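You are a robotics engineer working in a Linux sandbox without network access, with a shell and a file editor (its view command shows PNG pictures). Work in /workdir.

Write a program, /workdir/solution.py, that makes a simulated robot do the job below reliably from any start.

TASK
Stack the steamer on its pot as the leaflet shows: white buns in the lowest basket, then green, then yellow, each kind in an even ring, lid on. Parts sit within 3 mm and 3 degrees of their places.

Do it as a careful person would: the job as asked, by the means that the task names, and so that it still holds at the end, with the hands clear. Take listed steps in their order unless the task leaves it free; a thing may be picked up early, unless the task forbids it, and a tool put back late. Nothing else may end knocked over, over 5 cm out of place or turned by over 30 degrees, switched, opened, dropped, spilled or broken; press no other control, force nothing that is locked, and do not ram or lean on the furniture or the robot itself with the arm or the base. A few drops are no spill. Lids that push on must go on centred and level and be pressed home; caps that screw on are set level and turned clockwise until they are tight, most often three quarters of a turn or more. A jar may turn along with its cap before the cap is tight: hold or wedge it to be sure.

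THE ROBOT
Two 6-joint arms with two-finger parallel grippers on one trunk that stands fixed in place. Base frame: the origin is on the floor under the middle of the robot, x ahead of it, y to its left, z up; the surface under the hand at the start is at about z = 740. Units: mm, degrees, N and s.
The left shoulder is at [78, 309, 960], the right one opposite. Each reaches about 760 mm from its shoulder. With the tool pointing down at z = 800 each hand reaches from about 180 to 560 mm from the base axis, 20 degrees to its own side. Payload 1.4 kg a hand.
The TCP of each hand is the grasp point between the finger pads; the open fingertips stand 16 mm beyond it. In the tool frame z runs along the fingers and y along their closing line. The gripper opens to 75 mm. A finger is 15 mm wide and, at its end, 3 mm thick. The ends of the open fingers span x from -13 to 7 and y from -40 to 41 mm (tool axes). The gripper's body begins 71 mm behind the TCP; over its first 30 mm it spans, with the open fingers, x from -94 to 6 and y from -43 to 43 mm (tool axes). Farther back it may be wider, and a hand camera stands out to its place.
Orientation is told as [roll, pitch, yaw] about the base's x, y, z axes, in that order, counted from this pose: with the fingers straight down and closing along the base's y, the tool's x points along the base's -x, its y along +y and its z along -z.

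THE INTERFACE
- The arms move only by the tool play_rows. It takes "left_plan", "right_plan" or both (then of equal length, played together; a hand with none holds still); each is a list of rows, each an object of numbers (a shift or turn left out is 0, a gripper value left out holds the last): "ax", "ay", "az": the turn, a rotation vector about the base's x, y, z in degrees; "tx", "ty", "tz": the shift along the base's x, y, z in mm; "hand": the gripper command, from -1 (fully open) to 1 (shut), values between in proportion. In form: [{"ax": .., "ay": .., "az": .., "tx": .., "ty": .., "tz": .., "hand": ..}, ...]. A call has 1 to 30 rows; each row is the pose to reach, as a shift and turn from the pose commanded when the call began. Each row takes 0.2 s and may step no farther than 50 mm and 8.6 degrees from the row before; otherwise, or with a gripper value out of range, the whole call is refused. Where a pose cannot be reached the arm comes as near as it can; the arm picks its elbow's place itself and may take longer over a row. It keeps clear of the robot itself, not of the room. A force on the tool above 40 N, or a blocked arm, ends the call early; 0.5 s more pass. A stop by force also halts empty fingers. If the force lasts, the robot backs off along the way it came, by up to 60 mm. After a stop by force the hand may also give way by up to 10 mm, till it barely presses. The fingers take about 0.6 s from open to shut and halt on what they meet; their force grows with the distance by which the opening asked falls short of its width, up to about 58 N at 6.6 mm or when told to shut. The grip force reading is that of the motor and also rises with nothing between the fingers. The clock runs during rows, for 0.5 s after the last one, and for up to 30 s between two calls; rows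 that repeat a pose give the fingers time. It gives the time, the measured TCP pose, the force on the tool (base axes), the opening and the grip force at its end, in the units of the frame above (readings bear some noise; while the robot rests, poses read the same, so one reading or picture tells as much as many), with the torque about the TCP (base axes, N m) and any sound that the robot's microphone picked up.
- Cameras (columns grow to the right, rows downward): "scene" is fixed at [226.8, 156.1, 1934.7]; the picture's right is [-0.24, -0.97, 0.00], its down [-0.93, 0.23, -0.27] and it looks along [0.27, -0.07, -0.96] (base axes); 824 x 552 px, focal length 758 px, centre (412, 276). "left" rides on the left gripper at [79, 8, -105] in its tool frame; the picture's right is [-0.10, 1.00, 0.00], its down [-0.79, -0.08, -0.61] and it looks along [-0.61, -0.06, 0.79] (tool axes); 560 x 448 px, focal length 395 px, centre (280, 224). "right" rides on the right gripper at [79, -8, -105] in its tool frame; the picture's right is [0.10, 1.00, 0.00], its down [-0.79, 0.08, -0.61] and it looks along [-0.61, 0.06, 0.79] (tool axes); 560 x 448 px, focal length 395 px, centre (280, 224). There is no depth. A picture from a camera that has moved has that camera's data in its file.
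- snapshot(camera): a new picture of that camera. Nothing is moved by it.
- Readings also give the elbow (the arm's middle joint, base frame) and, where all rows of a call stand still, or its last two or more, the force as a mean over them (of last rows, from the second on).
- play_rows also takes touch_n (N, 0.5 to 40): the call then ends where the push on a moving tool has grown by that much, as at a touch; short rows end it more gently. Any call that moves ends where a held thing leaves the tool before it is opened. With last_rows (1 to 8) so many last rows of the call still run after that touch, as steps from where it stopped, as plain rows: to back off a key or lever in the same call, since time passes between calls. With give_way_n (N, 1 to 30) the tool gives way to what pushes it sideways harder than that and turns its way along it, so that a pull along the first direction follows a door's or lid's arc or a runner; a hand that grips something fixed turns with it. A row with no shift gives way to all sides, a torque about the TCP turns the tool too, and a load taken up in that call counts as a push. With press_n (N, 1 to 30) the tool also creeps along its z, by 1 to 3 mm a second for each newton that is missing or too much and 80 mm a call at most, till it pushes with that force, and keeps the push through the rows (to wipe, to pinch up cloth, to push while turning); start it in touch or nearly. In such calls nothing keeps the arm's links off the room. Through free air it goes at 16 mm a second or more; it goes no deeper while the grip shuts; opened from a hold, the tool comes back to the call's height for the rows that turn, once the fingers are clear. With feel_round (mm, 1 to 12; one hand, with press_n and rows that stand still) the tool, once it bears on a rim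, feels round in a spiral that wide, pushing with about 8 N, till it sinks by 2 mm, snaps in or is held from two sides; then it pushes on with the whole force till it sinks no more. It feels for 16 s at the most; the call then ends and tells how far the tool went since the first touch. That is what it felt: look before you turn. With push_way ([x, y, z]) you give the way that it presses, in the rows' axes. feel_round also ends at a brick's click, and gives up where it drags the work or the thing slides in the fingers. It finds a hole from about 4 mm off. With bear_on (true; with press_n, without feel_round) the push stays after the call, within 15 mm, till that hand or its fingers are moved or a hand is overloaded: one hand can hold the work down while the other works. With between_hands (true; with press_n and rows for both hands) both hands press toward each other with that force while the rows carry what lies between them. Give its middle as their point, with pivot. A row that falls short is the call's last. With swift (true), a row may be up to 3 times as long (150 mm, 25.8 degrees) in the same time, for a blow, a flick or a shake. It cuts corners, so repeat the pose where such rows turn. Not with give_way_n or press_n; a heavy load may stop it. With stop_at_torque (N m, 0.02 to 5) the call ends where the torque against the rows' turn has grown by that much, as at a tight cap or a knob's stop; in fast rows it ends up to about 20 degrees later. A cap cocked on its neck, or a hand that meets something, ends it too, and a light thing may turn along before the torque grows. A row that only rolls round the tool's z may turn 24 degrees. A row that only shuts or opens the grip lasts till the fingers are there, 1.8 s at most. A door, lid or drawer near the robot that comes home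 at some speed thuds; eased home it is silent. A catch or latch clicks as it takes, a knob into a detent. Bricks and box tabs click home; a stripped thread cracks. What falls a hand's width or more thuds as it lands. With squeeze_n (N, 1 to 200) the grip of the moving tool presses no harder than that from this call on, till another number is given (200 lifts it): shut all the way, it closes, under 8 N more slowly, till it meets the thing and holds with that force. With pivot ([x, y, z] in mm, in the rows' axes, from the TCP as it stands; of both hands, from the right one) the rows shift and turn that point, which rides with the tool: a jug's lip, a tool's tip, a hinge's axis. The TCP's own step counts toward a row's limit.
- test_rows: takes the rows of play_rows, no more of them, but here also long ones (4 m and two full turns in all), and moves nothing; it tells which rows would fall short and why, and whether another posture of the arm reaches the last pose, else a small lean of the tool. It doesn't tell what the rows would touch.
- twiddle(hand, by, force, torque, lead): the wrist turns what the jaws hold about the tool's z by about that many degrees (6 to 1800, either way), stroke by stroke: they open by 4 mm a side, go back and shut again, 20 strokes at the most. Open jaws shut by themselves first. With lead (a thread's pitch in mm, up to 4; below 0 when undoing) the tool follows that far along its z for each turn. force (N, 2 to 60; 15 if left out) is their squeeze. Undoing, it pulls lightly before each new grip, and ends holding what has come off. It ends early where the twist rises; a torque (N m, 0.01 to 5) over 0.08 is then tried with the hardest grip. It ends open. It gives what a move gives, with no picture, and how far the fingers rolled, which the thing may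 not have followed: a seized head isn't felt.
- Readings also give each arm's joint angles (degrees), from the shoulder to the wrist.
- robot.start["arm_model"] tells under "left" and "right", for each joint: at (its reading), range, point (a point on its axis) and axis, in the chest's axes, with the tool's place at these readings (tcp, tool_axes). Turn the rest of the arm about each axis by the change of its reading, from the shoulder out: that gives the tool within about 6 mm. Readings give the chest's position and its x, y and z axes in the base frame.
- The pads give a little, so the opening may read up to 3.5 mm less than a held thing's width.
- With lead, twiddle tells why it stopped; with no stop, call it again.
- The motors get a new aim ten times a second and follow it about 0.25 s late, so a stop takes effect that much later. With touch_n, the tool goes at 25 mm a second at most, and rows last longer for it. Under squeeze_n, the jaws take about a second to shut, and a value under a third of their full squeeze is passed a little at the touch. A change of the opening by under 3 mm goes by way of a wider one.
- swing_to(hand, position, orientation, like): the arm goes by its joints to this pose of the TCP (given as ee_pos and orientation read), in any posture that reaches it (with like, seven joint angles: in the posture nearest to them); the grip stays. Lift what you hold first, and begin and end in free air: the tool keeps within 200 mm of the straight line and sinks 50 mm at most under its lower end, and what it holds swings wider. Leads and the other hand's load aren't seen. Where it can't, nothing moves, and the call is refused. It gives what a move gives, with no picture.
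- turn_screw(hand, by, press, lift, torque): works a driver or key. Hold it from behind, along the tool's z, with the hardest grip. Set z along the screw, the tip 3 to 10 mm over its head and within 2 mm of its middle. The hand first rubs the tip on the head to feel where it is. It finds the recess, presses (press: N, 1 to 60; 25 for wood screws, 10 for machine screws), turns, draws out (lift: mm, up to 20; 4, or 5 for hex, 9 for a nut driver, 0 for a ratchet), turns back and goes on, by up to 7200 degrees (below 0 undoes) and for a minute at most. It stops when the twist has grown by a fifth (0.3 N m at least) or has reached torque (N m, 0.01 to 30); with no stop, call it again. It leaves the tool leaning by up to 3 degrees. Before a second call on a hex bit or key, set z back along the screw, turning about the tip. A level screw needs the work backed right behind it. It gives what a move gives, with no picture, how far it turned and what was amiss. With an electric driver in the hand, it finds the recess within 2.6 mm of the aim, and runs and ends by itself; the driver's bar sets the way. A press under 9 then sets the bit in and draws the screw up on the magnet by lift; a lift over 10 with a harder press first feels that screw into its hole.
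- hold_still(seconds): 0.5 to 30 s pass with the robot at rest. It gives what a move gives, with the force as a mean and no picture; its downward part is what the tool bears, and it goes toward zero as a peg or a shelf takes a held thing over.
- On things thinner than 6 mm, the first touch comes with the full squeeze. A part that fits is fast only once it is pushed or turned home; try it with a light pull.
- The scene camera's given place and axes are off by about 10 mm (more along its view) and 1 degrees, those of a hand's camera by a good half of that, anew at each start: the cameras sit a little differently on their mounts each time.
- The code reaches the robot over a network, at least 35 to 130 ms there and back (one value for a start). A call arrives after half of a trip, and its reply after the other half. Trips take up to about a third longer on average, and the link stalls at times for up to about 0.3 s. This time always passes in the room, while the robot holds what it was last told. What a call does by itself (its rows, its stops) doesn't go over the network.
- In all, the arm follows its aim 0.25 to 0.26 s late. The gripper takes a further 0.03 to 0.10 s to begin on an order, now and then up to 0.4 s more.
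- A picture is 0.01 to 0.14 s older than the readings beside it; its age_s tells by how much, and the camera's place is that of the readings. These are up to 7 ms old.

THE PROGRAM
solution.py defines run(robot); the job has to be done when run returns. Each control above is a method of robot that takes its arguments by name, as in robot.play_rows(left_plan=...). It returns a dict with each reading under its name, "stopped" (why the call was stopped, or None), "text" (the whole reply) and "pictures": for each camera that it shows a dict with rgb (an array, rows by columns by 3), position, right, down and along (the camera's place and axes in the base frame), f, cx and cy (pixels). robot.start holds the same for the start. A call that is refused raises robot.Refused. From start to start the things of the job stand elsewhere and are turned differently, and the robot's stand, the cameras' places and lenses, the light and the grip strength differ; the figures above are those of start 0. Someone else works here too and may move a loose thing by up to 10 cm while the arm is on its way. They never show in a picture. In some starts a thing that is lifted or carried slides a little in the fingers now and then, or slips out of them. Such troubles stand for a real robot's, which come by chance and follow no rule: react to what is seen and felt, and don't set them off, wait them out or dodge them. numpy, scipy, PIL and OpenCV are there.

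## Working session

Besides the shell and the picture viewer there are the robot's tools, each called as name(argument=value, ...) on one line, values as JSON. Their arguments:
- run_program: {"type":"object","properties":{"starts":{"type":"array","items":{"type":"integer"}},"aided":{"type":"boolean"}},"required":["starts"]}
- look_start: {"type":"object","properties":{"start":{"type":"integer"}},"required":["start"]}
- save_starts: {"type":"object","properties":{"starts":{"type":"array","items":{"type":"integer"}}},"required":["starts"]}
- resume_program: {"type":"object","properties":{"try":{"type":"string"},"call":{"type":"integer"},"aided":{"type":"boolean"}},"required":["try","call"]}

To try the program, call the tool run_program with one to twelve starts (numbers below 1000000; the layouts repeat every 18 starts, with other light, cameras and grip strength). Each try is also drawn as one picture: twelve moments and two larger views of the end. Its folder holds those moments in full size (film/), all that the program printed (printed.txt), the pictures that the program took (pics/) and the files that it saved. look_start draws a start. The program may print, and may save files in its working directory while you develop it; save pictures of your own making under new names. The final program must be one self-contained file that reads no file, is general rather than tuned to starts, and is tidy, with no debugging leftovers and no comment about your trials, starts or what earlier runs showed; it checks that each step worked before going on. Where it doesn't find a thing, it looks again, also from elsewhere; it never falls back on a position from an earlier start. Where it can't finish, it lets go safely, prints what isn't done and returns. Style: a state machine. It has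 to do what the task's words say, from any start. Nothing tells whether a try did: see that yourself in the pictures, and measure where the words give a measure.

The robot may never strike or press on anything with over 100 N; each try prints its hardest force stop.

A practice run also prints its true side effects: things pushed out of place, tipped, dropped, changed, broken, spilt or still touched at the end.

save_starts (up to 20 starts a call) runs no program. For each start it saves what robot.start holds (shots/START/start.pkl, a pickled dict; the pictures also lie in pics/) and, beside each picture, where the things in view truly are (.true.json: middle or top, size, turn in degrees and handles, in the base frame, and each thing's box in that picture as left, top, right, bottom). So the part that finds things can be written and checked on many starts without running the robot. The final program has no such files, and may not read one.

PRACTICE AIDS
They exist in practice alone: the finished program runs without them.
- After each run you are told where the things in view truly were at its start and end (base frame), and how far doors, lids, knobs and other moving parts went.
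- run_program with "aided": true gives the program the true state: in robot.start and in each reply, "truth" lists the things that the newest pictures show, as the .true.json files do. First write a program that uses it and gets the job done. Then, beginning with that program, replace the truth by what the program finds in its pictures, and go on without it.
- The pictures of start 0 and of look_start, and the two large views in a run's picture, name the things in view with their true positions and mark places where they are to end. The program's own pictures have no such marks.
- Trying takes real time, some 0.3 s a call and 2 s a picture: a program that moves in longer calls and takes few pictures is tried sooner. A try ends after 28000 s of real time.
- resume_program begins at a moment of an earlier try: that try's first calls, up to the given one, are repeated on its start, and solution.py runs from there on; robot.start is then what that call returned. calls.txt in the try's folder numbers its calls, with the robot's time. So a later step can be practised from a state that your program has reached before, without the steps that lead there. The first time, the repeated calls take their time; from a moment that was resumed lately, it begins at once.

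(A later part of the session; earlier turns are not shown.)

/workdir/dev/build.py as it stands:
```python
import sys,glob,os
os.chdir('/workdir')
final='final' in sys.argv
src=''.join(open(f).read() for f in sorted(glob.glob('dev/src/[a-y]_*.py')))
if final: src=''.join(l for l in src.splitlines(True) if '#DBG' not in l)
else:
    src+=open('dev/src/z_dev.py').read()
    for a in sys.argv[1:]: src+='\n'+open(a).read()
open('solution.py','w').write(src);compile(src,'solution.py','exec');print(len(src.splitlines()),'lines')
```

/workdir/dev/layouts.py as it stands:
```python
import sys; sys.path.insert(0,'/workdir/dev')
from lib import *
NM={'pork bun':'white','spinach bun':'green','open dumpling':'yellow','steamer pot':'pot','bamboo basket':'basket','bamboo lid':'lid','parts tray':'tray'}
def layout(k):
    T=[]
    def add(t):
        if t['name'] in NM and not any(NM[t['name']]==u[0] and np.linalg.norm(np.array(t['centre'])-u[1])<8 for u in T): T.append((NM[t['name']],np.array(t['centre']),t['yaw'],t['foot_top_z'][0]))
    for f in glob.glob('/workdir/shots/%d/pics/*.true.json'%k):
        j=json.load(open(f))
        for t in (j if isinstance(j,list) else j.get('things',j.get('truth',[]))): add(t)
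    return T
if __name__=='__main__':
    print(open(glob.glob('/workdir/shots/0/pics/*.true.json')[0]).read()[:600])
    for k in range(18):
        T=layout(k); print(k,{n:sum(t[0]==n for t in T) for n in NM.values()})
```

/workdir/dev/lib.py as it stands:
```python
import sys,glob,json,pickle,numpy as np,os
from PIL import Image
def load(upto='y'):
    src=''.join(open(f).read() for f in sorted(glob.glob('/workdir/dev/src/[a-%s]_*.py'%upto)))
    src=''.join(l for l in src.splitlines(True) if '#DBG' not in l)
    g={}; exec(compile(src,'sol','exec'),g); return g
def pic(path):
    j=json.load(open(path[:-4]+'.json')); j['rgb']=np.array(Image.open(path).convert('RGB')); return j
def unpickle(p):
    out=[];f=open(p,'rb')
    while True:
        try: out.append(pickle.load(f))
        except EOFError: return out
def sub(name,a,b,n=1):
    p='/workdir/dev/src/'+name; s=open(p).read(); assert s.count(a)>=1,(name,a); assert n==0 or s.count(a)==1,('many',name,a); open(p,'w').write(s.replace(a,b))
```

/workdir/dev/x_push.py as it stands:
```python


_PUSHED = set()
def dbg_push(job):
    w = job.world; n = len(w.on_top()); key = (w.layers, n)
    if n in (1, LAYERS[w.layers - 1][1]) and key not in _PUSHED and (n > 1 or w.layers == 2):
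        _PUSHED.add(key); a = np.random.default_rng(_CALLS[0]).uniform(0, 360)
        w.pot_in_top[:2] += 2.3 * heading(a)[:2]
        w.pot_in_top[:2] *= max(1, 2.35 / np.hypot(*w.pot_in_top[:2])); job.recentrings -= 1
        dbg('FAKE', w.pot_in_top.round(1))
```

```bash
cd /workdir/dev; python3 e1.py; rm e1.py; sed -i '/^LIGHT_SQUEEZE = 7$/d' src/g_plan.py; grep -n "recentr\|LIGHT_SQUEEZE" src/*.py | head; cat src/g_plan.py; cat dry.py | head -80
```

```text
# ---------------------------------------------------------------- planning

YAWS = np.arange(0, 360, 6.0)[:, None]
OPEN_TO_TAKE = {"white": 50.0, "green": 50.0, "yellow": 48.0, "basket": 22.0, "lid": 30.0}
OPEN_TO_LEAVE = {"white": 40.0, "green": 40.0, "yellow": 40.0, "basket": 22.0, "lid": 30.0}
GRIPPED = {"white": 33.0, "green": 33.0, "yellow": 31.0, "basket": 6.0, "lid": 8.0}
# Grips on a bun at the end of the reach: the fingers' lean, how far above its waist and how far past its axis.
STRETCHES = (50.5, 52, 53, 54, 55.5, 57, 59), (0, 1.5, 3, 5, 8), (4, 2, 0, -2, -4, -6)
SQUEEZE = {"white": 10, "green": 10, "yellow": 10, "basket": 40, "lid": 40}
# The room asked for round the hand's generous hull, less and less till a grip is found.
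CLEARANCES = (2.5, 1.2, 0.9, -0.5, -3.0)
# How far a travelling tool may hang below its command.
SAG = 10.0


def stances(kind, yaw, least):
    """Ways to hold an upright part, by tool heading and variant: TCP from its middle, tool axes, awkwardness."""
    if kind == "lid":
        lean, roll = (grid.ravel() for grid in np.meshgrid(np.arange(-15, 31, 5.0), np.arange(-40, 41, 5.0)))
        axes = tool_axes(yaw + np.array([[90.0], [-90.0]]), lean, roll)
        return (LID_BAR - LID_EDGE) * UP - axes @ PADS, axes, 0.03 * abs(lean) + 0.03 * abs(roll)
    if kind == "basket":
        lean, side = (grid.ravel() for grid in np.meshgrid(np.arange(10, 36, 5.0), [1, -1]))
        axes = tool_axes(YAWS, lean)
        depth = 22.0
        pad_middle = depth * (np.tan(np.radians(39.5 - lean)) - np.tan(np.radians(lean))) / 2
        offsets = (np.mean(BASKET_RIM) * side[:, None] * axes[..., 1] - depth * UP - axes @ [-1, 0, 16]
                   - pad_middle[:, None] * heading(YAWS))
        return offsets, axes, 0.06 * abs(lean - 20)
    # Leaning fingers reach past the bun's axis. At the end of the reach, a higher grip keeps the camera off the table.
    ways = [(lean, 0, 4 * ramp(lean, 15, 45)) for lean in np.r_[-35, -30, -23, -16, -10:46:5, 48:56:2.5]]
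    ways += [(lean, 3, 4) for lean in np.arange(53, 62, 2.0)]
    ways = [(*way, roll) for way in ways for roll in ([0] if kind == "yellow" else [0, -7, 7])]
    # With less room to choose from, the bun may come to lie this much farther out on the fingertips.
    outward = np.interp(least, (-3, -0.5, 1, 1.1), (6.0, 5.0, 3.5, -9.0))
    ways += [(lean, higher, past, 0) for lean, higher, past in product(*STRETCHES)
                if higher * np.cos(np.radians(lean)) - past * np.sin(np.radians(lean)) < outward]
    lean, higher, past, roll = np.array(ways).T
    axes = tool_axes(YAWS, lean, roll)
    offsets = (WAISTS[kind] - BUN_MIDDLE + higher[:, None]) * UP - axes @ [0, 0, 10.5] + past[:, None] * heading(YAWS)
    lowest = (axes[..., 2, :] @ finger_points(OPEN_TO_TAKE[kind]).T).min(-1) + offsets[..., 2] + BUN_MIDDLE
    offsets[..., 2] += np.maximum(2.8 - lowest, 0)
    awkward = 0.02 * abs(lean - 10) + 0.1 * np.maximum(-10 - lean, 0) + 0.25 * higher
    return offsets, axes, awkward + (lean > 50) * (0.3 * (4 - past) + 0.6 * higher)


def overhang(points, radii, margin):
    """How far each set of balls has to go forward to rise past the robot's plate by a margin."""
    under = (points[..., 2] - radii < PLATE_TOP) & (abs(points[..., 1]) < PLATE_SIDE + margin)
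    return (under * (PLATE_FRONT + margin + radii - points[..., 0])).max(-1, initial=0)


def berth_at(world, point):
    """The room that a hand leaves to the stack while it works at a point, or None where it works in the stack."""
    return None if world.in_stack(point) else 10.0


def rate(world, hand, kind, point, positions, axes, widths, without):
    """Merit and clearance of tool poses for a part at a point, which are reached from straight above.

    A nearly straight elbow, with which the tool is hard to place, counts as a small clearance.
    """
    rise = rise_at(world, kind, point)
    angles, ease = hand.model.solve(positions, axes)
    ease = np.minimum(ease, hand.model.solve(positions + rise * UP, axes)[1])
    bend = angles[..., 2]
    clear, risk = np.full(ease.shape, -99.0), 0.004 * abs(angles[..., 5]) + 6 * np.exp((7 - bend) / 5)
    reached = ease > 1
    if reached.any():
        body = hand.body(angles[reached], widths)
        clear[reached] = world.clearance(*body, without, rise, berth_at(world, point))
        risk[reached] += 0.05 * world.by_leaflet(body[0]).max(-1) + 0.04 * overhang(*body[:2], 32)
    if kind in OUTLINES and world.in_stack(point):
        # Leaning backward brings the fingers' roots down to the rim.
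        clear -= 20 * np.maximum(axes[..., 2, 0], 0)
    merit = -6 * np.exp(-clear / 2.5) - 4 * np.exp(-np.maximum(ease, 0) / 8) - risk
    return merit, np.minimum(clear, (bend - 9) / 3.5)


def rise_at(world, kind, point):
    """How far above its place a part is brought before it is lowered."""
    if kind not in OUTLINES:
        return 26.0
    return BASKET_DEPTH + 10 if world.in_stack(point) else 40.0


def opening_at(world, kind, point):
    return OPEN_TO_LEAVE[kind] + 2 if kind in OUTLINES and world.in_stack(point) else OPEN_TO_TAKE[kind]


class Grips:
    """The grips with which a hand can take a thing at middle, a given line of it counting as upright."""

    def __init__(self, world, hand, thing, middle, upright, least):
        self.world, self.hand, self.thing, self.upright, self.least = world, hand, thing, upright, least
        kind, self.tilt = thing.kind, tilt_to(upright)
        self.offsets, self.axes, awkward = stances(kind, thing.yaw, least)
        positions, axes = middle + self.offsets @ self.tilt.T, self.tilt @ self.axes
        widths = opening_at(world, kind, middle), GRIPPED[kind]
        merit, clear = rate(world, hand, kind, middle, positions, axes, widths, thing)
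        merit -= awkward + world.hidden(positions + 40 * UP + axes @ hand.mount[0], middle)
        failures = sum(np.einsum("...ij,ij", axes, failed) > 2.7 for failed in thing.failed_grips)
        merit -= np.where(failures > 1, np.inf, 5 * failures)
        if kind in OUTLINES:
            askew = abs(axes[..., 1] @ thing.axis)
            merit -= np.where((askew > 0.2) & (upright[2] < 1), np.inf, 9 * askew)
        self.merit = np.where(clear < least, -np.inf, merit)

    def _leaving(self, goal, spin):
        """The merit of setting the thing down at goal, spun by some degrees."""
        world, kind, spun, least = self.world, self.thing.kind, about(2, spin), self.least
        merit, clear = rate(world, self.hand, kind, goal, goal + self.offsets @ spun.T + UP, spun @ self.axes,
                            OPEN_TO_LEAVE[kind], self.thing)
        if kind in OUTLINES and world.in_stack(goal):
            # A bun may have to do with what room its place has.
            least = np.clip(clear.max() - 0.6, max(least - 3, CLEARANCES[-1]), least)
        return np.where(clear < least, -np.inf, merit)

    def best(self, goal, yaw=None):
        """The best grip that also serves at goal, as the TCP from the middle, the tool's axes and the line, or None."""
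        if np.isinf(self.merit).all():
            return None
        if yaw is None:
            total = self.merit + self._leaving(goal, 0).max(0)
        else:
            total = self.merit + np.maximum(*(self._leaving(goal, yaw - self.thing.yaw + half) for half in (0, 180)))
        best = np.unravel_index(np.argmax(total), total.shape)
        if np.isinf(total[best]):
            return None
        return self.tilt @ self.offsets[best], self.tilt @ self.axes[best], self.upright


def plan_set_down(world, hand, goal, goal_yaw):
    """The best heading at which to set the held part down at goal, or None."""
    hold = hand.hold
    yaws = np.arange(0, 360, 3.0) if goal_yaw is None else goal_yaw + np.array([0, 180.0])
    axes = about(2, yaws) @ hold.axes.T
    merit, clear = rate(world, hand, hold.kind, goal, goal + UP - axes @ hold.middle, axes,
                        OPEN_TO_LEAVE[hold.kind], None)
    merit -= 0.002 * np.linalg.norm(rotvec_of(axes @ hand.pose[1].T), axis=1)
    best = np.argmax(merit)
    dbg('  set-down yaw', yaws[best], 'clear', clear[best].round(1), 'tool', tool_text(axes[best]))  #DBG
    return yaws[best] if clear[best] > -2 else None


def viewpoints(world, hand, point, distance, slant, way=np.zeros(3), beside=None):
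    """Some readings at which a point, and one beside it, show from about that distance, slant and way."""
    yaw, lean, roll, away = (grid.ravel() for grid in np.meshgrid(
        np.arange(0, 360, 10.0), np.arange(-22, 41, 7.0), [0, -12, 12.0], distance * np.array([0.9, 1, 1.15])))
    axes = tool_axes(yaw, lean, roll)
    aside = -0.3 * np.sign(hand.hold.middle[1]) if hand.hold and hand.hold.kind == "basket" else 0.0
    sight = axes @ hand.mount[1] @ unit(np.array([aside, -0.29, 1]))
    angles, ease = hand.model.solve(point - away[:, None] * sight - axes @ hand.mount[0], axes)
    merit = (-abs(np.degrees(np.arccos(-sight[:, 2])) - slant) / 10 - 4 * abs(away / distance - 1)
             - abs(angles - hand.angles).sum(1) / 150 - 9 * world.hidden(point - away[:, None] * sight, point)
             + 3 * sight @ way)
    if beside is not None:
        _, down, along = np.einsum("ni,nij->jn", beside - point + away[:, None] * sight, axes @ hand.mount[1])
        merit -= 20 * np.maximum(abs(down / along + 0.2) - 0.26, 0)
    for unreached in hand.unreached:
        ease[abs(angles - unreached)[:, :3].max(1) < 8] = 0
    order = np.flatnonzero(ease > 5)[np.argsort(-merit[ease > 5])][:500]
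    if len(order):
        body = hand.body(angles[order], 75.0, hand.hold)
        off_leaflet = world.by_leaflet(body[0]).max(1) <= np.clip(world.by_leaflet(point) - 50, 0, 50)
        over_table = (abs(body[0][..., 1]) + body[1]).max(1) < max(ROOM_SIDE, abs(point[1]) + 30)
        order = order[(world.clearance(*body) > 20) & off_leaflet & over_table]
    return [angles[order[rank]] for rank in (0, 5, 25, 100) if rank < len(order)]


def peeps(world, hand, view, position, axes, up):
    """Some readings beside and above a tool pose from which much of the stack's rim shows past the held part."""
    shifts = np.array([far * heading(way) + (up + more) * UP for far in np.arange(0, 201 + up, 15.0)
                       for way in np.arange(0, 360, 20.0) for more in (0, 30, 60)])
    rim = world.top.middle + rim_points(BASKET_RIM[1], 0)
    now = hand.pose
    shown = view.sees(now[0] + (rim - position - shifts[:, None]) @ axes @ now[1].T).mean(1)
    angles, ease = hand.model.solve(position + shifts, np.broadcast_to(axes, (len(shifts), 3, 3)))
    merit = np.minimum(shown, 0.8 if up else 0.55) - np.linalg.norm(shifts, axis=1) / 500
    order = np.flatnonzero((ease > 0.5) & (shown > 0.35))
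    order = order[np.argsort(-merit[order])][:60]
    if len(order):
        order = order[world.clearance(*hand.body(angles[order], hand.width, hand.hold)) > 12]
    if len(order): dbg('  peep', shifts[order[0]].round(), shown[order[0]])  #DBG
    return angles[order[::15]]


def column(hand, angles, top, pull, margin):
    """Readings that raise the tool to a height.

    It comes out from under the robot's plate, draws in where the reach ends and leans where a joint does.
    """
    position, axes = hand.model.tool(angles)
    position = position + [overhang(*hand.body(angles, hand.width, hand.hold)[:2], margin), 0, 0]
    heights = np.linspace(position[2], top, int((top - position[2]) / 25) + 2)[1:]
    inward = unit((hand.kinematics.base - position) * [1, 1, 0])
    stops = position * [1, 1, 0] + heights[:, None, None] * UP + np.arange(0, 300, 8.0)[:, None] * inward
    options = hand.model.solve(stops, axes)[0]
    first = np.argmax(options[..., 2] > 14, axis=1)
    raised = [*options[np.arange(len(heights)), first], options[-1, first[-1]:][:pull // 8 + 1][-1]]
    return [angles, *np.clip(raised, *hand.kinematics.limits.T)]


def kept_low(world, hand, path):
    """A path sunk toward its lower end wherever there is room, so that what slips out has not far to fall."""
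    positions, axes = hand.model.tool(path)
    track, z = positions * [1, 1, 0], positions[:, 2]
    heights = np.linspace(z, np.minimum(z, min(z[0], z[-1]) + 8), 10)
    lowest, sinking = z.copy(), np.arange(len(path))
    for height in heights[1:]:
        angles, ease = hand.model.solve((track + (height[:, None] - SAG) * UP)[sinking], axes[sinking])
        body = hand.body(angles, hand.width, hand.hold)
        sinking = sinking[(ease > 3) & (world.clearance(*body) > 20) & (world.by_leaflet(body[0]).max(1) == 0)]
        if not len(sinking):
            break
        lowest[sinking] = height[sinking]
    lowest[[0, -1]] = z[[0, -1]]
    swept = np.linalg.norm(np.diff(track, axis=0), axis=1) + 100 * np.linalg.norm(np.diff(axes[..., 0], axis=0), axis=1)
    gone = np.r_[0, np.cumsum(swept)]
    sunk = np.minimum((lowest - 2 * abs(gone[:, None] - gone)).max(1), z)
    dbg('  low', hand.hold.kind, round(gone[-1]), *(np.interp(np.linspace(1, gone[-1] - 1, 9), gone, h).round().astype(int) for h in (z, sunk)))  #DBG
    return np.where((sunk < z - 1)[:, None], hand.model.solve(track + sunk[:, None] * UP, axes)[0], path)


def route(world, hand, goal):
    """A path of readings up, across and down that keeps clear of the things, or None."""
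    start = hand.angles
    lowest = max(hand.model.tool(angles)[0][2] for angles in (start, goal))
    best, best_score = None, -np.inf
    for rise, style in product((0, 25, 55, 90, 130, 180, 240), ((0, 35), (100, 35), (0, 15))):
        up, down = (column(hand, angles, lowest + rise, *style) for angles in (start, goal))
        stops = np.array(up + down[::-1])
        path = np.vstack([np.linspace(a, b, int(abs(b - a).max() / 1.5) + 2)[:-1]
                          for a, b in zip(stops, stops[1:])] + [goal])
        clear = world.clearance(*hand.body(path, hand.width, hand.hold))
        gone = np.r_[0, np.cumsum(np.linalg.norm(np.diff(hand.model.tool(path)[0], axis=0), axis=1))]
        # Near its ends a path need not be much clearer than they are.
        needs = [np.minimum(clear[0] + gain * gone, clear[-1] + gain * (gone[-1] - gone)) - 2 for gain in (0.25, 0.1)]
        score, least = (clear - np.minimum(needs, [[22], [8]])).min(1)
        if least > -2 and score > best_score:
            best, best_score = path, score
        if score >= 0:
            break
    if best_score < -4: dbg('  route score', round(best_score, 1))  #DBG
    return kept_low(world, hand, best) if hand.hold and best is not None else best
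"""python3 dev/dry.py layout [seed] [v] : whole job with a fake robot and oracle sight"""
import sys; sys.path.insert(0,'/workdir/dev')
from lib import *
from layouts import layout
import time, traceback, re
def make(verbose):
    src=''.join(open(f).read() for f in sorted(glob.glob('/workdir/dev/src/[a-y]_*.py')))
    g={}; exec(compile(src,'sol','exec'),g); return g
def dry(k,seed=0,verbose=False,events=None,arm_sd=1.0):
    G=make(verbose); globals().update({a:b for a,b in G.items() if a[0]!='_'})
    rng=np.random.default_rng(seed*100+k); LOG=[]; N=[0,0.0]
    def dbg(*a):
        s='[%d %.0f] '%(N[0],N[1])+' '.join(str(x) for x in a); LOG.append(s)
        if verbose: print(s)
    def tool_text(axes):
        z,y,x=Rotation.from_matrix(axes@TOOL_DOWN).as_euler('ZYX',degrees=True); return '(%.0f %.0f %.0f)'%(z,-y,x)
    no=lambda *a,**k:None
    G.update(dbg=dbg,tool_text=tool_text,dbg_view=no,dbg_seen=lambda j,v,s:dbg(' look',j.hand.name,j.hand.pose[0].round(),tool_text(j.hand.pose[1]),j.world.top and (v.position-j.world.top.middle).round(),''.join(t.kind[0] for t in s)),dbg_pose=no,dbg_world=no,dbg_hook=no,dbg_after=no,dbg_push=no,_CALLS=N,dbg_robot=lambda r:r)
    if 'p' in sys.argv: exec(open('/workdir/dev/x_push.py').read(),G)
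    class T:
        def __init__(s,kind,m,yaw): s.kind,s.middle,s.R=kind,np.array(m,float),about(2,yaw); s.held=None
        yaw=property(lambda s:bearing(s.R[:,0])); axis=property(lambda s:s.R[:,2]); tipped=property(lambda s:s.R[2,2]<0.9)
    L=layout(k); things=[T(n,np.r_[c[:2],z+MIDDLES[n]],y+90) for n,c,y,z in L if n!='tray']
    B=np.array([t.middle for t in things if t.kind=='basket']); first=B.min(0)
    if not any(t.kind=='lid' for t in things): things.append(T('lid',np.r_[first[:2]+166,744+24],rng.uniform(-5,5)))
    trayB=np.r_[first[:2]+64,746]; on=np.array([t.middle for t in things if t.kind in OUTLINES and t.middle[2]>755])
    trayA=trayB+[5,-524,0]
    trays=[(trayA,np.eye(3)),(trayB,np.eye(3))]
    def floor(p): return 744. if min(World.beyond_tray(p,t) for t in trays)<0 else 740.
    for t in things:
        if t.kind in OUTLINES: t.middle[2]=floor(t.middle)+13
    for kind,n,_ in LAYERS:
        while sum(t.kind==kind for t in things)<n:
            p=trayA+np.r_[rng.uniform(-230,230,2),0]
            if p[0]>200 and abs(World.beyond_tray(p,trays[0]))>28 and all(np.hypot(*(t.middle-p)[:2])>(58 if t.kind in OUTLINES else 140) for t in things): things.append(T(kind,np.r_[p[:2],floor(p)+13],0))
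    pot=[t for t in things if t.kind=='pot'][0]
    start=pickle.load(open('/workdir/shots/%d/start.pkl'%k,'rb'))
    class Refused(Exception): pass
    class Arm: pass
    arms={}; worst=[99,None]
    for n in HANDS:
        a=arms[n]=Arm(); a.kin=Kinematics(start['arm_model'][n],np.array(start['chest position']))
        a.read=(np.array(start[n+'_ee_pos']),Rotation.from_euler('xyz',start[n+'_orientation'],degrees=True).as_matrix()@TOOL_DOWN); a.width=75.
        b=Belief(); a.model=ArmModel(a.kin,b,a.kin.angles(*a.read)[0]); b.mean=b.mean+arm_sd*0.6*np.linalg.cholesky(b.cov+1e-9*np.eye(24))@rng.normal(size=24)
        v=View(start['pictures'][n]); a.given=((v.position-a.read[0])@a.read[1],a.read[1].T@v.axes); a.held=None
    def true(n): a=arms[n]; return a.model.tool(a.kin.angles(*a.read)[0])
    def under(t):
        z=floor(t.middle)
        for o in things:
            if o is not t and not o.held and o.kind in('pot','basket') and np.hypot(*(o.middle-t.middle)[:2])<60 and o.middle[2]<t.middle[2]+(40 if t.kind in OUTLINES else 0):
                z=max(z,o.middle[2]-(BASKET_DEPTH if t.kind in OUTLINES else FOOT))
        return z
    def drop(t):
        if t.axis[2]>0.62 or t.kind not in OUTLINES: t.R=about(2,t.yaw)
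        t.held=None; t.middle[2]=under(t)+height_of_middle(t.kind,t.axis)
    job=[None]; grey=np.full((448,560,3),150,np.uint8)
    class Robot:
        def __init__(s): s.start=start; s.Refused=Refused
        def reply(s):
            o=dict(stopped=None,text='')
            for n,a in arms.items():
                o[n+'_ee_pos']=a.read[0]; o[n+'_orientation']=Rotation.from_matrix(a.read[1]@TOOL_DOWN).as_euler('xyz',degrees=True); o[n+'_gripper_width']=a.width
            return o
        def snapshot(s,camera):
            N[0]+=1; N[1]+=1; a=arms[camera]; ax=a.read[1]@a.given[1]
            return dict(pictures={camera:dict(start['pictures'][camera],rgb=grey,position=a.read[0]+a.read[1]@a.given[0],right=ax[:,0],down=ax[:,1],along=ax[:,2])})
        def play_rows(s,left_plan=None,right_plan=None,**o):
            N[0]+=1; n='left' if left_plan else 'right'; a=arms[n]; rows=left_plan or right_plan; N[1]+=0.7+0.2*len(rows)
            p0,R0=a.read; last=(p0,R0); text=''
            assert 1<=len(rows)<=30
            P=[]
            for r in rows:
                p=p0+[r.get(c,0) for c in('tx','ty','tz')]; R=turn([r.get(c,0) for c in('ax','ay','az')])@R0
                if np.linalg.norm(p-last[0])>50 or np.linalg.norm(rotvec_of(R@last[1].T))>8.6: raise Refused('step too long %s %s'%(p-last[0],rotvec_of(R@last[1].T)))
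                last=(p,R); ang=a.kin.angles(p,R)[0]; P.append(ang)
                if (ang<a.kin.limits[:,0]-2.2).any() or (ang>a.kin.limits[:,1]+2.2).any(): text='out of reach'; dbg('REACH',ang.round())
            a.read=last; p,R=true(n)
            if job[0]:
                W=World(); W.trays=trays; W.things=[t for t in things if not t.held and not (t.kind=='lid' and np.linalg.norm(t.middle-p)<90)]
                h=job[0].hands[n]; m=h.model; h.model=a.model
```

```bash
cd /workdir/dev; (python3 dry.py 0,1,2,3,4,5,6,7,8 3 > /tmp/d1.txt 2>&1 &  python3 dry.py 9,10,11,12,13,14,15,16,17 3 e > /tmp/d2.txt 2>&1; wait); cut -c1-200 /tmp/d1.txt | head -30; cut -c1-200 /tmp/d2.txt | head -50
```

```text
Still running in the background as job /tmp/bash_jobs.1000/dd5dec608b94 (pid 3931).
```

```bash
cut -c1-200 /tmp/d1.txt | head -30; cut -c1-200 /tmp/d2.txt | head -50; ps aux | grep dry.py | head
```

```text
layout 0 ['The steamer is stacked and filled.'] calls 511 t 899 cpu 23 takes 24 setbacks 0 worst 2.5 275 pwwwwwbgggggbyyyybl
layout 1 ['The steamer is stacked and filled.'] calls 404 t 674 cpu 15 takes 18 setbacks 0 worst 2.5 222 pwwwwwbgggggbyyyybl
     STATE examine 1 173
layout 2 ['The steamer is stacked and filled.'] calls 532 t 902 cpu 18 takes 20 setbacks 0 worst 0.1 185 pwwwwwbgggggbyyyybl
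     STATE search 1 23
layout 3 ['The steamer is stacked and filled.'] calls 539 t 936 cpu 25 takes 25 setbacks 0 worst 3.0 448 pwwwwwbgggggbyyyybl
     STATE examine 2 53 390
     pot lid  expected [    ] found None yaw  False 1 536:0.1
layout 4 ['The steamer is stacked and filled.'] calls 585 t 1055 cpu 28 takes 27 setbacks 0 worst 2.1 146 pwwwwwbgggggbyyyybl
     STATE examine 3 53 202 403
     TIER 1 139:0.9
     route score 1 567:-4.3
layout 5 ['The steamer is stacked and filled.'] calls 632 t 1175 cpu 29 takes 29 setbacks 0 worst -4.0 353 pwwwwwbgggggbyyyybl
     STATE examine 5 53 59 258 445 451
     TOUCH 2 353:-4.0 354:-4.0
layout 6 ['The steamer is stacked and filled.'] calls 417 t 710 cpu 15 takes 19 setbacks 0 worst 2.4 226 pwwwwwbgggggbyyyybl
layout 7 ['The steamer is stacked and filled.'] calls 517 t 932 cpu 24 takes 24 setbacks 0 worst 1.0 460 pwwwwwbgggggbyyyybl
     TIER 1 450:-0.5
layout 8 ['The steamer is stacked and filled.'] calls 430 t 726 cpu 22 takes 19 setbacks 0 worst -7.3 268 pwwwwwbgggggbyyyybl
     TIER 2 130:-0.5 260:1.2
     TOUCH 17 132:-3.0 134:-3.0 138:-2.6 140:-2.8 141:-2.8 142:-2.8 144:-2.8 263:-6.4 264:-6.4 266:-4.3 267:-7.1 268:-7.3
layout 9 ['The steamer is stacked and filled.'] calls 585 t 1022 cpu 25 takes 27 setbacks 3 worst 2.7 476 pwwwwwbgggggbyyyybl
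     STATE examine 9 53 196 291 315 337 343 386 397 446
     EVENT drop green [  ] True 1 269
     TROUBLE the part slipped out 2 270 307
     STATE search 3 271 308 518
     EVENT drop green [    ] True 1 306
     EVENT move green [  ] 2 321 393
     EVENT move yellow [    ] 1 366
     TROUBLE the part was not where it had been seen 1 517
layout 10 ['The steamer is stacked and filled.'] calls 555 t 993 cpu 24 takes 25 setbacks 3 worst 1.8 61 pwwwwwbgggggbyyyybl
     EVENT drop white [  ] True 1 83
     TROUBLE the part slipped out 2 84 500
     STATE search 3 85 462 501
     STATE examine 5 110 193 284 465 504
     EVENT move green [    ] 1 241
     EVENT move yellow [    ] 1 432
     TROUBLE the part was not where it had been seen 1 461
     EVENT drop yellow [  ] False 1 499
     EVENT move yellow [  ] 2 503 506
layout 11 ['The steamer is stacked and filled.'] calls 564 t 994 cpu 35 takes 27 setbacks 4 worst 0.6 169 pwwwwwbgggggbyyyybl
     STATE examine 6 53 99 240 268 428 497
     EVENT drop white [   ] False 1 88
     TROUBLE the part slipped out 3 89 236 408
     STATE search 4 90 237 321 409
     EVENT drop green [  ] False 1 234
     EVENT move green [  ] 1 267
     TROUBLE the part was not where it had been seen 1 320
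     TIER 2 324:0.9 345:0.9
     route score 2 325:-4.5 334:-4.6
     EVENT move basket [  ] 1 368
     EVENT drop yellow [  ] False 1 407
     EVENT move yellow [    ] 1 496
layout 12 ['The steamer is stacked and filled.'] calls 624 t 1112 cpu 26 takes 27 setbacks 2 worst -1.0 109 pwwwwwbgggggbyyyybl
     STATE examine 7 53 59 192 280 365 452 458
     EVENT drop white [  ] False 1 169
     TROUBLE the part slipped out 2 170 227
     STATE search 2 171 228
     EVENT move basket [  ] 1 196
     EVENT move green [  ] 2 199 362
     EVENT drop basket [  ] False 1 226
     pot lid  expected [    ] found None yaw  False 1 621:-0.5
layout 13 ['The steamer is stacked and filled.'] calls 761 t 1355 cpu 32 takes 31 setbacks 4 worst 2.5 346 pwwwwwbgggggbyyyybl
     STATE search 5 23 462 539 637 652
     EVENT move white [    ] 2 31 160
     EVENT move yellow [  ] 1 120
     STATE examine 11 159 208 335 444 481 559 600 621 661 683 705
     EVENT move white [  ] 1 207
     EVENT move green [   ] 1 334
     route score 2 458:-13.4 584:-7.2
     EVENT drop yellow [  ] True 3 459 536 635
agent     3964  0.0  0.0   4320  2648 ?        S    15:20   0:00 grep dry.py
```

```bash
grep -c "" /tmp/d2.txt; grep "^layout" /tmp/d2.txt | cut -c1-150; kill -INT 3935; sleep 2; ps aux | grep "dry.py" | head -3;  tail -30 /tmp/d2.txt | cut -c1-200; sed -n 80,200p /workdir/dev/dry.py | cut -c1-260
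```

```text
64
layout 9 ['The steamer is stacked and filled.'] calls 585 t 1022 cpu 25 takes 27 setbacks 3 worst 2.7 476 pwwwwwbgggggbyyyybl
layout 10 ['The steamer is stacked and filled.'] calls 555 t 993 cpu 24 takes 25 setbacks 3 worst 1.8 61 pwwwwwbgggggbyyyybl
layout 11 ['The steamer is stacked and filled.'] calls 564 t 994 cpu 35 takes 27 setbacks 4 worst 0.6 169 pwwwwwbgggggbyyyybl
layout 12 ['The steamer is stacked and filled.'] calls 624 t 1112 cpu 26 takes 27 setbacks 2 worst -1.0 109 pwwwwwbgggggbyyyybl
layout 13 ['The steamer is stacked and filled.'] calls 761 t 1355 cpu 32 takes 31 setbacks 4 worst 2.5 346 pwwwwwbgggggbyyyybl
layout 14 ['The steamer is stacked and filled.'] calls 676 t 1220 cpu 34 takes 31 setbacks 3 worst 2.1 353 pwwwwwbgggggbyyyybl
layout 15 ['Not done: the yellow buns, the lid. Last trouble: the next part is not found or cannot be gripped.'] calls 1076 t 1888 cpu 116 takes 37 se
     TROUBLE the part slipped out 8 63 77 96 200 319 376 628 692
     STATE search 23 64 78 97 201 320 377 629 693 767 792 810 830
     EVENT move white [  ] 1 80
     STATE examine 34 81 109 204 225 246 339 361 380 452 632 656 677
     EVENT drop white [  ] False 2 95 375
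     TIER 2 270:1.2 309:-3.0
     EVENT move green [    ] 1 451
     EVENT drop yellow [  ] True 1 626
     EVENT move yellow [  ] 3 637 992 1044
     EVENT drop yellow [    ] True 1 691
     EVENT move yellow [    ] 1 695
     TROUBLE the next part is not found or cannot be gripped 5 766 1002 1031 1050 1074
     route score inf 12 787 787 787 1028 1028 1028 1047 1047 1047 1068 1068 1068
     TROUBLE a bun was not where it had been seen 11 791 809 829 849 869 889 909 929 949 969 989
     EVENT move lid [  ] 1 1056
Traceback (most recent call last):
  File "/workdir/dev/dry.py", line 180, in <module>
    for k in ks: dry(k,int(sys.argv[2]) if len(sys.argv)>2 else 0,'v' in sys.argv,0.1 if 'e' in sys.argv else None)
                 ~~~^^^^^^^^^^^^^^^^^^^^^^^^^^^^^^^^^^^^^^^^^^^^^^^^^^^^^^^^^^^^^^^^^^^^^^^^^^^^^^^^^^^^^^^^^^^^^^^
  File "/workdir/dev/dry.py", line 166, in dry
    try: j.run()
         ~~~~~^^
  File "sol", line 1931, in run
  File "sol", line 2171, in choose
  File "sol", line 2170, in <genexpr>
  File "sol", line 2099, in righting
  File "sol", line 1734, in __init__
  File "sol", line 1705, in rate
  File "sol", line 1459, in clearance
KeyboardInterrupt
                h=job[0].hands[n]; m=h.model; h.model=a.model
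                c=W.clearance(*h.body(np.array(P),a.width),berth=None).min() if a.width>38 or not (a.held and a.held.kind in OUTLINES) else 9; h.model=m
                if c<worst[0]: worst[:]=c,N[0]
                if c<-2.5: dbg('TOUCH',c.round(1))
            if a.held:
                a.held.middle,a.held.R=p+R@a.held.held[0],R@a.held.held[1]
                if events and len(rows)>8 and rng.random()<events:
                    t=a.held; a.held=None; a.width=0.; q=P[rng.integers(len(P))]; pp,RR=a.model.tool(q); t.middle=pp+RR@t.held[0]; t.held=None
                    for _ in range(200):
                        d=[np.hypot(*(o.middle-t.middle)[:2]) for o in things]
                        r=17 if t.kind in OUTLINES else 70
                        if t.middle[0]>200 and all(o is t or (o.kind in OUTLINES and (x>r+17 or covered(o))) or (o.kind not in OUTLINES and (x>r+85 or (x<45 and r<20 and o.kind!='lid'))) for o,x in zip(things,d)): break
                        t.middle[:2]+=rng.normal(size=2)*15
                    if t.kind in OUTLINES and rng.random()<0.6: t.R=about(2,rng.uniform(0,360))@about(1,rng.choice(TIPPED_TILTS[t.kind]))
                    t.middle[2]=1000; drop(t); dbg('EVENT drop',t.kind,t.middle.round(),t.tipped)
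            elif events and len(rows)>8 and N[0]>25 and rng.random()<events/3:
                c=[t for t in things if np.hypot(*(t.middle-pot.middle)[:2])>70]
                if c:
                    t=job[0].thing and min(c,key=lambda t:np.linalg.norm(t.middle-job[0].thing.middle)); t=t if t and rng.random()<0.7 else c[rng.integers(len(c))]
                    for _ in range(50):
                        m=t.middle+heading(rng.uniform(0,360))*rng.uniform(30,100); r=17 if t.kind in OUTLINES else 70
                        if m[0]>190+r and min(np.hypot(m[0]-60,abs(m[1])-300),999)<690 and all(o is t or np.hypot(*(o.middle-m)[:2])>r+(25 if o.kind in OUTLINES else 90) for o in things) and min(abs(World.beyond_tray(m,x)+4) for x in trays)>r+6:
                            t.middle=m; t.R=about(2,rng.uniform(-30,30))@t.R; drop(t); dbg('EVENT move',t.kind,m.round()); break
            if 'hand' in rows[-1]:
                w=37.5*(1-rows[-1]['hand'])
                if a.held and w>GRIPPED[a.held.kind]+1: drop(a.held); a.held=None
                if w<1:
                    for t in things:
                        l=(t.middle-p)@R
                        ok={'basket':abs(np.hypot(*(t.middle-p)[:2])-67)<12 and -25<p[2]-t.middle[2]<10,'lid':np.linalg.norm(t.middle+21.5*UP-p-R@PADS)<8,'pot':False}.get(t.kind,np.linalg.norm(l-[0,0,8])<13)
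                        if ok:
                            if t.kind in OUTLINES: l[1]=6*(t.axis@R)[1]
                            a.held=t; t.held=(l,R.T@t.R); w=GRIPPED[t.kind]-1; break
                a.width=w
            o=s.reply(); o['text']=text; return o
    robot=Robot()
    # oracle sight
    def cam():
        h=job[0].hand; p,R=true(h.name); return p+R@h.mount[0],R@h.mount[1]
    def seen_as(view,t):
        p,R=cam(); M=view.axes@R.T; return view.position+M@(t.middle-p),M@t.R
    def covered(t): return any(o is not t and o.kind in('basket','lid') and not o.held and np.hypot(*(o.middle-t.middle)[:2])<60 and o.middle[2]>t.middle[2]+10 and (t.kind not in OUTLINES or o.middle[2]-BASKET_DEPTH>t.middle[2] or o.kind=='lid') for o in thing
    def fit_of(view,t,sd):
        m,R=seen_as(view,t); f=Fit(m+rng.normal(size=3)*sd,R[:,2]); f.R=R; f.t=t; f.support=f.seen=f.closeness=1.
        f.information=np.diag([1/sd**2]*3+[3e4]*3); return f
    def find_buns(view,kind,z,wanted,expected,lost,inside=False):
        out=[]; least_seen=0.4 if inside else 0.55
        for t in things:
            if t.kind==kind and not t.held and not covered(t):
                f=fit_of(view,t,0.25)
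                if t.tipped and not lost and not any(e.tipped and e.apart(f.origin)<10 for e in expected): continue
                if not t.tipped: f.axis=UP
                if (f.origin-view.position)@view.axes[:,2]>20 and view.sees(f.origin+rim_points(16,0)).mean()>least_seen and wanted(f.origin) and abs(f.origin[2]-z-13)<35 and not job[0].world.hidden(view.position,f.origin[None]).any(): out.append(f)
        return out
    def rim(view,kind,middle,axis,least_seen):
        for t in things:
            if t.kind==kind and not t.held and not covered(t):
                f=fit_of(view,t,0.15); P=f.origin+rim_points(67,0)
                if np.linalg.norm(np.cross(f.origin-middle,unit(middle-view.position)))<14 and np.linalg.norm(f.origin-middle)<40 and (view.sees(P)&((P-view.position)@view.axes[:,2]>5)).mean()>least_seen: return f
    def rim_spots(view,radii,z,around,span):
        for t in things:
            if t.kind in RIMS and not t.held and not covered(t):
                m=seen_as(view,t)[0]; p=view.on_plane(view.project(m),z)
                if np.linalg.norm((p-around)[:2])<span and abs(m[2]-z)<40: yield p
    def yaw(view,f): return bearing(f.R[:,0])+rng.normal()*0.2
    def held(view,kind,middle,axis):
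        t=arms[job[0].hand.name].held; f=Fit(t.held[0]+rng.normal(size=3)*0.15,t.held[1][:,2]); f.support=f.seen=1.; f.information=np.eye(6)*20; f.R=t.held[1]; f.t=t; return f
    def measure_round(s,view):
        t=arms[job[0].hand.name].held; s.middle=t.held[0].copy(); R=t.held[1]; s.axes=R if R[:,0]@s.axes[:,0]>0 else R@about(2,180.); return True
    def surfaces(w,views): w.trays=list(trays); w.table=(np.min([World.beyond_tray(w.CELLS,t) for t in trays],0)>0)*(w.CELLS[...,0]<800)*(abs(w.CELLS[...,1])<650)*1.
    def axis(views,kind,middle,z):
        t=min(things,key=lambda t:np.linalg.norm(t.middle-middle)); return t.axis if t.tipped else UP
    def track(view,kind,middle,axis):
        t=min((t for t in things if t.kind==kind),key=lambda t:np.linalg.norm(seen_as(view,t)[0]-middle)); f=fit_of(view,t,0.25)
        if np.linalg.norm(f.origin-middle)>15: f.support=0.1
        return f
    real_under=G.setdefault('_real_under',G['pot_under'])
    def under2(view,middle,height,expected):
        G['fit_shape']=lambda v,sh,st,*a:(np.array(st),1.)
        if real_under(view,middle,height,expected) is None: return None
        m,R=seen_as(view,pot); d=m-middle; return np.r_[d[:2]+rng.normal(size=2)*0.2,expected[2]+wrap(bearing(R[:,0])-expected[2],180)]
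    G.update(fit_rim_edges=lambda v,r,f,*a:rim(v,'basket',f.origin,UP,0.3) or rim(v,'lid',f.origin,UP,0.3),pot_under=under2,track_bun=track,has_colour=lambda *a:True,find_buns=find_buns,rim_spots=rim_spots,weave_yaw=lambda v,f:0. if f.t.kind=='lid' else None,f
    YAW_FINDERS.update(pot=yaw,basket=yaw,lid=yaw); World._rim=staticmethod(rim); World.map_surfaces=surfaces; Hold._measure_round=measure_round
    t0=time.time(); said=[]; G['print']=said.append
    j=Job(robot); job[0]=j
    for h in j.hands.values(): h.mount_support=1
    try: j.run()
    except Exception: said.append(traceback.format_exc())
    stack=sorted((t for t in things if np.hypot(*(t.middle-pot.middle)[:2])<60),key=lambda t:t.middle[2])
    print('layout',k,said,'calls',N[0],'t %.0f'%N[1],'cpu %.0f'%(time.time()-t0),'takes',j.takes,'setbacks',j.setbacks,'worst',np.round(worst[0],1),worst[1],''.join(t.kind[0].upper() if t.tipped else t.kind[0] for t in stack),flush=True)
    if not verbose:
        out={}
        for s in LOG:
            if any(w in s for w in('TIER','TROUBLE','TOUCH','REACH','route score','SHORT','STATE search','STATE examine','EVENT','found None','PINCH','FAKE')):
                c,rest=s.split('] ',1); key=re.sub(r'[-\d.]+','',rest).strip()[:200]; num=re.findall(r'-?\d+\.\d',rest)
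                out.setdefault(key,[]).append(c[1:].split()[0]+(':'+num[0] if num else ''))
        for a,b in out.items(): print('    ',a,len(b),' '.join(b[:12]))
    return j,things,LOG
if __name__=='__main__':
    ks=range(18) if sys.argv[1]=='all' else [int(x) for x in sys.argv[1].split(',')]
    for k in ks: dry(k,int(sys.argv[2]) if len(sys.argv)>2 else 0,'v' in sys.argv,0.1 if 'e' in sys.argv else None)
```

```bash
cd /workdir; rm -rf dev/src_027; cp -r dev/src dev/src_027; python3 dev/build.py; df -h /workdir | tail -1
```

```text
2544 lines
/dev/vda        252G  3.7G   78G   5% /
```

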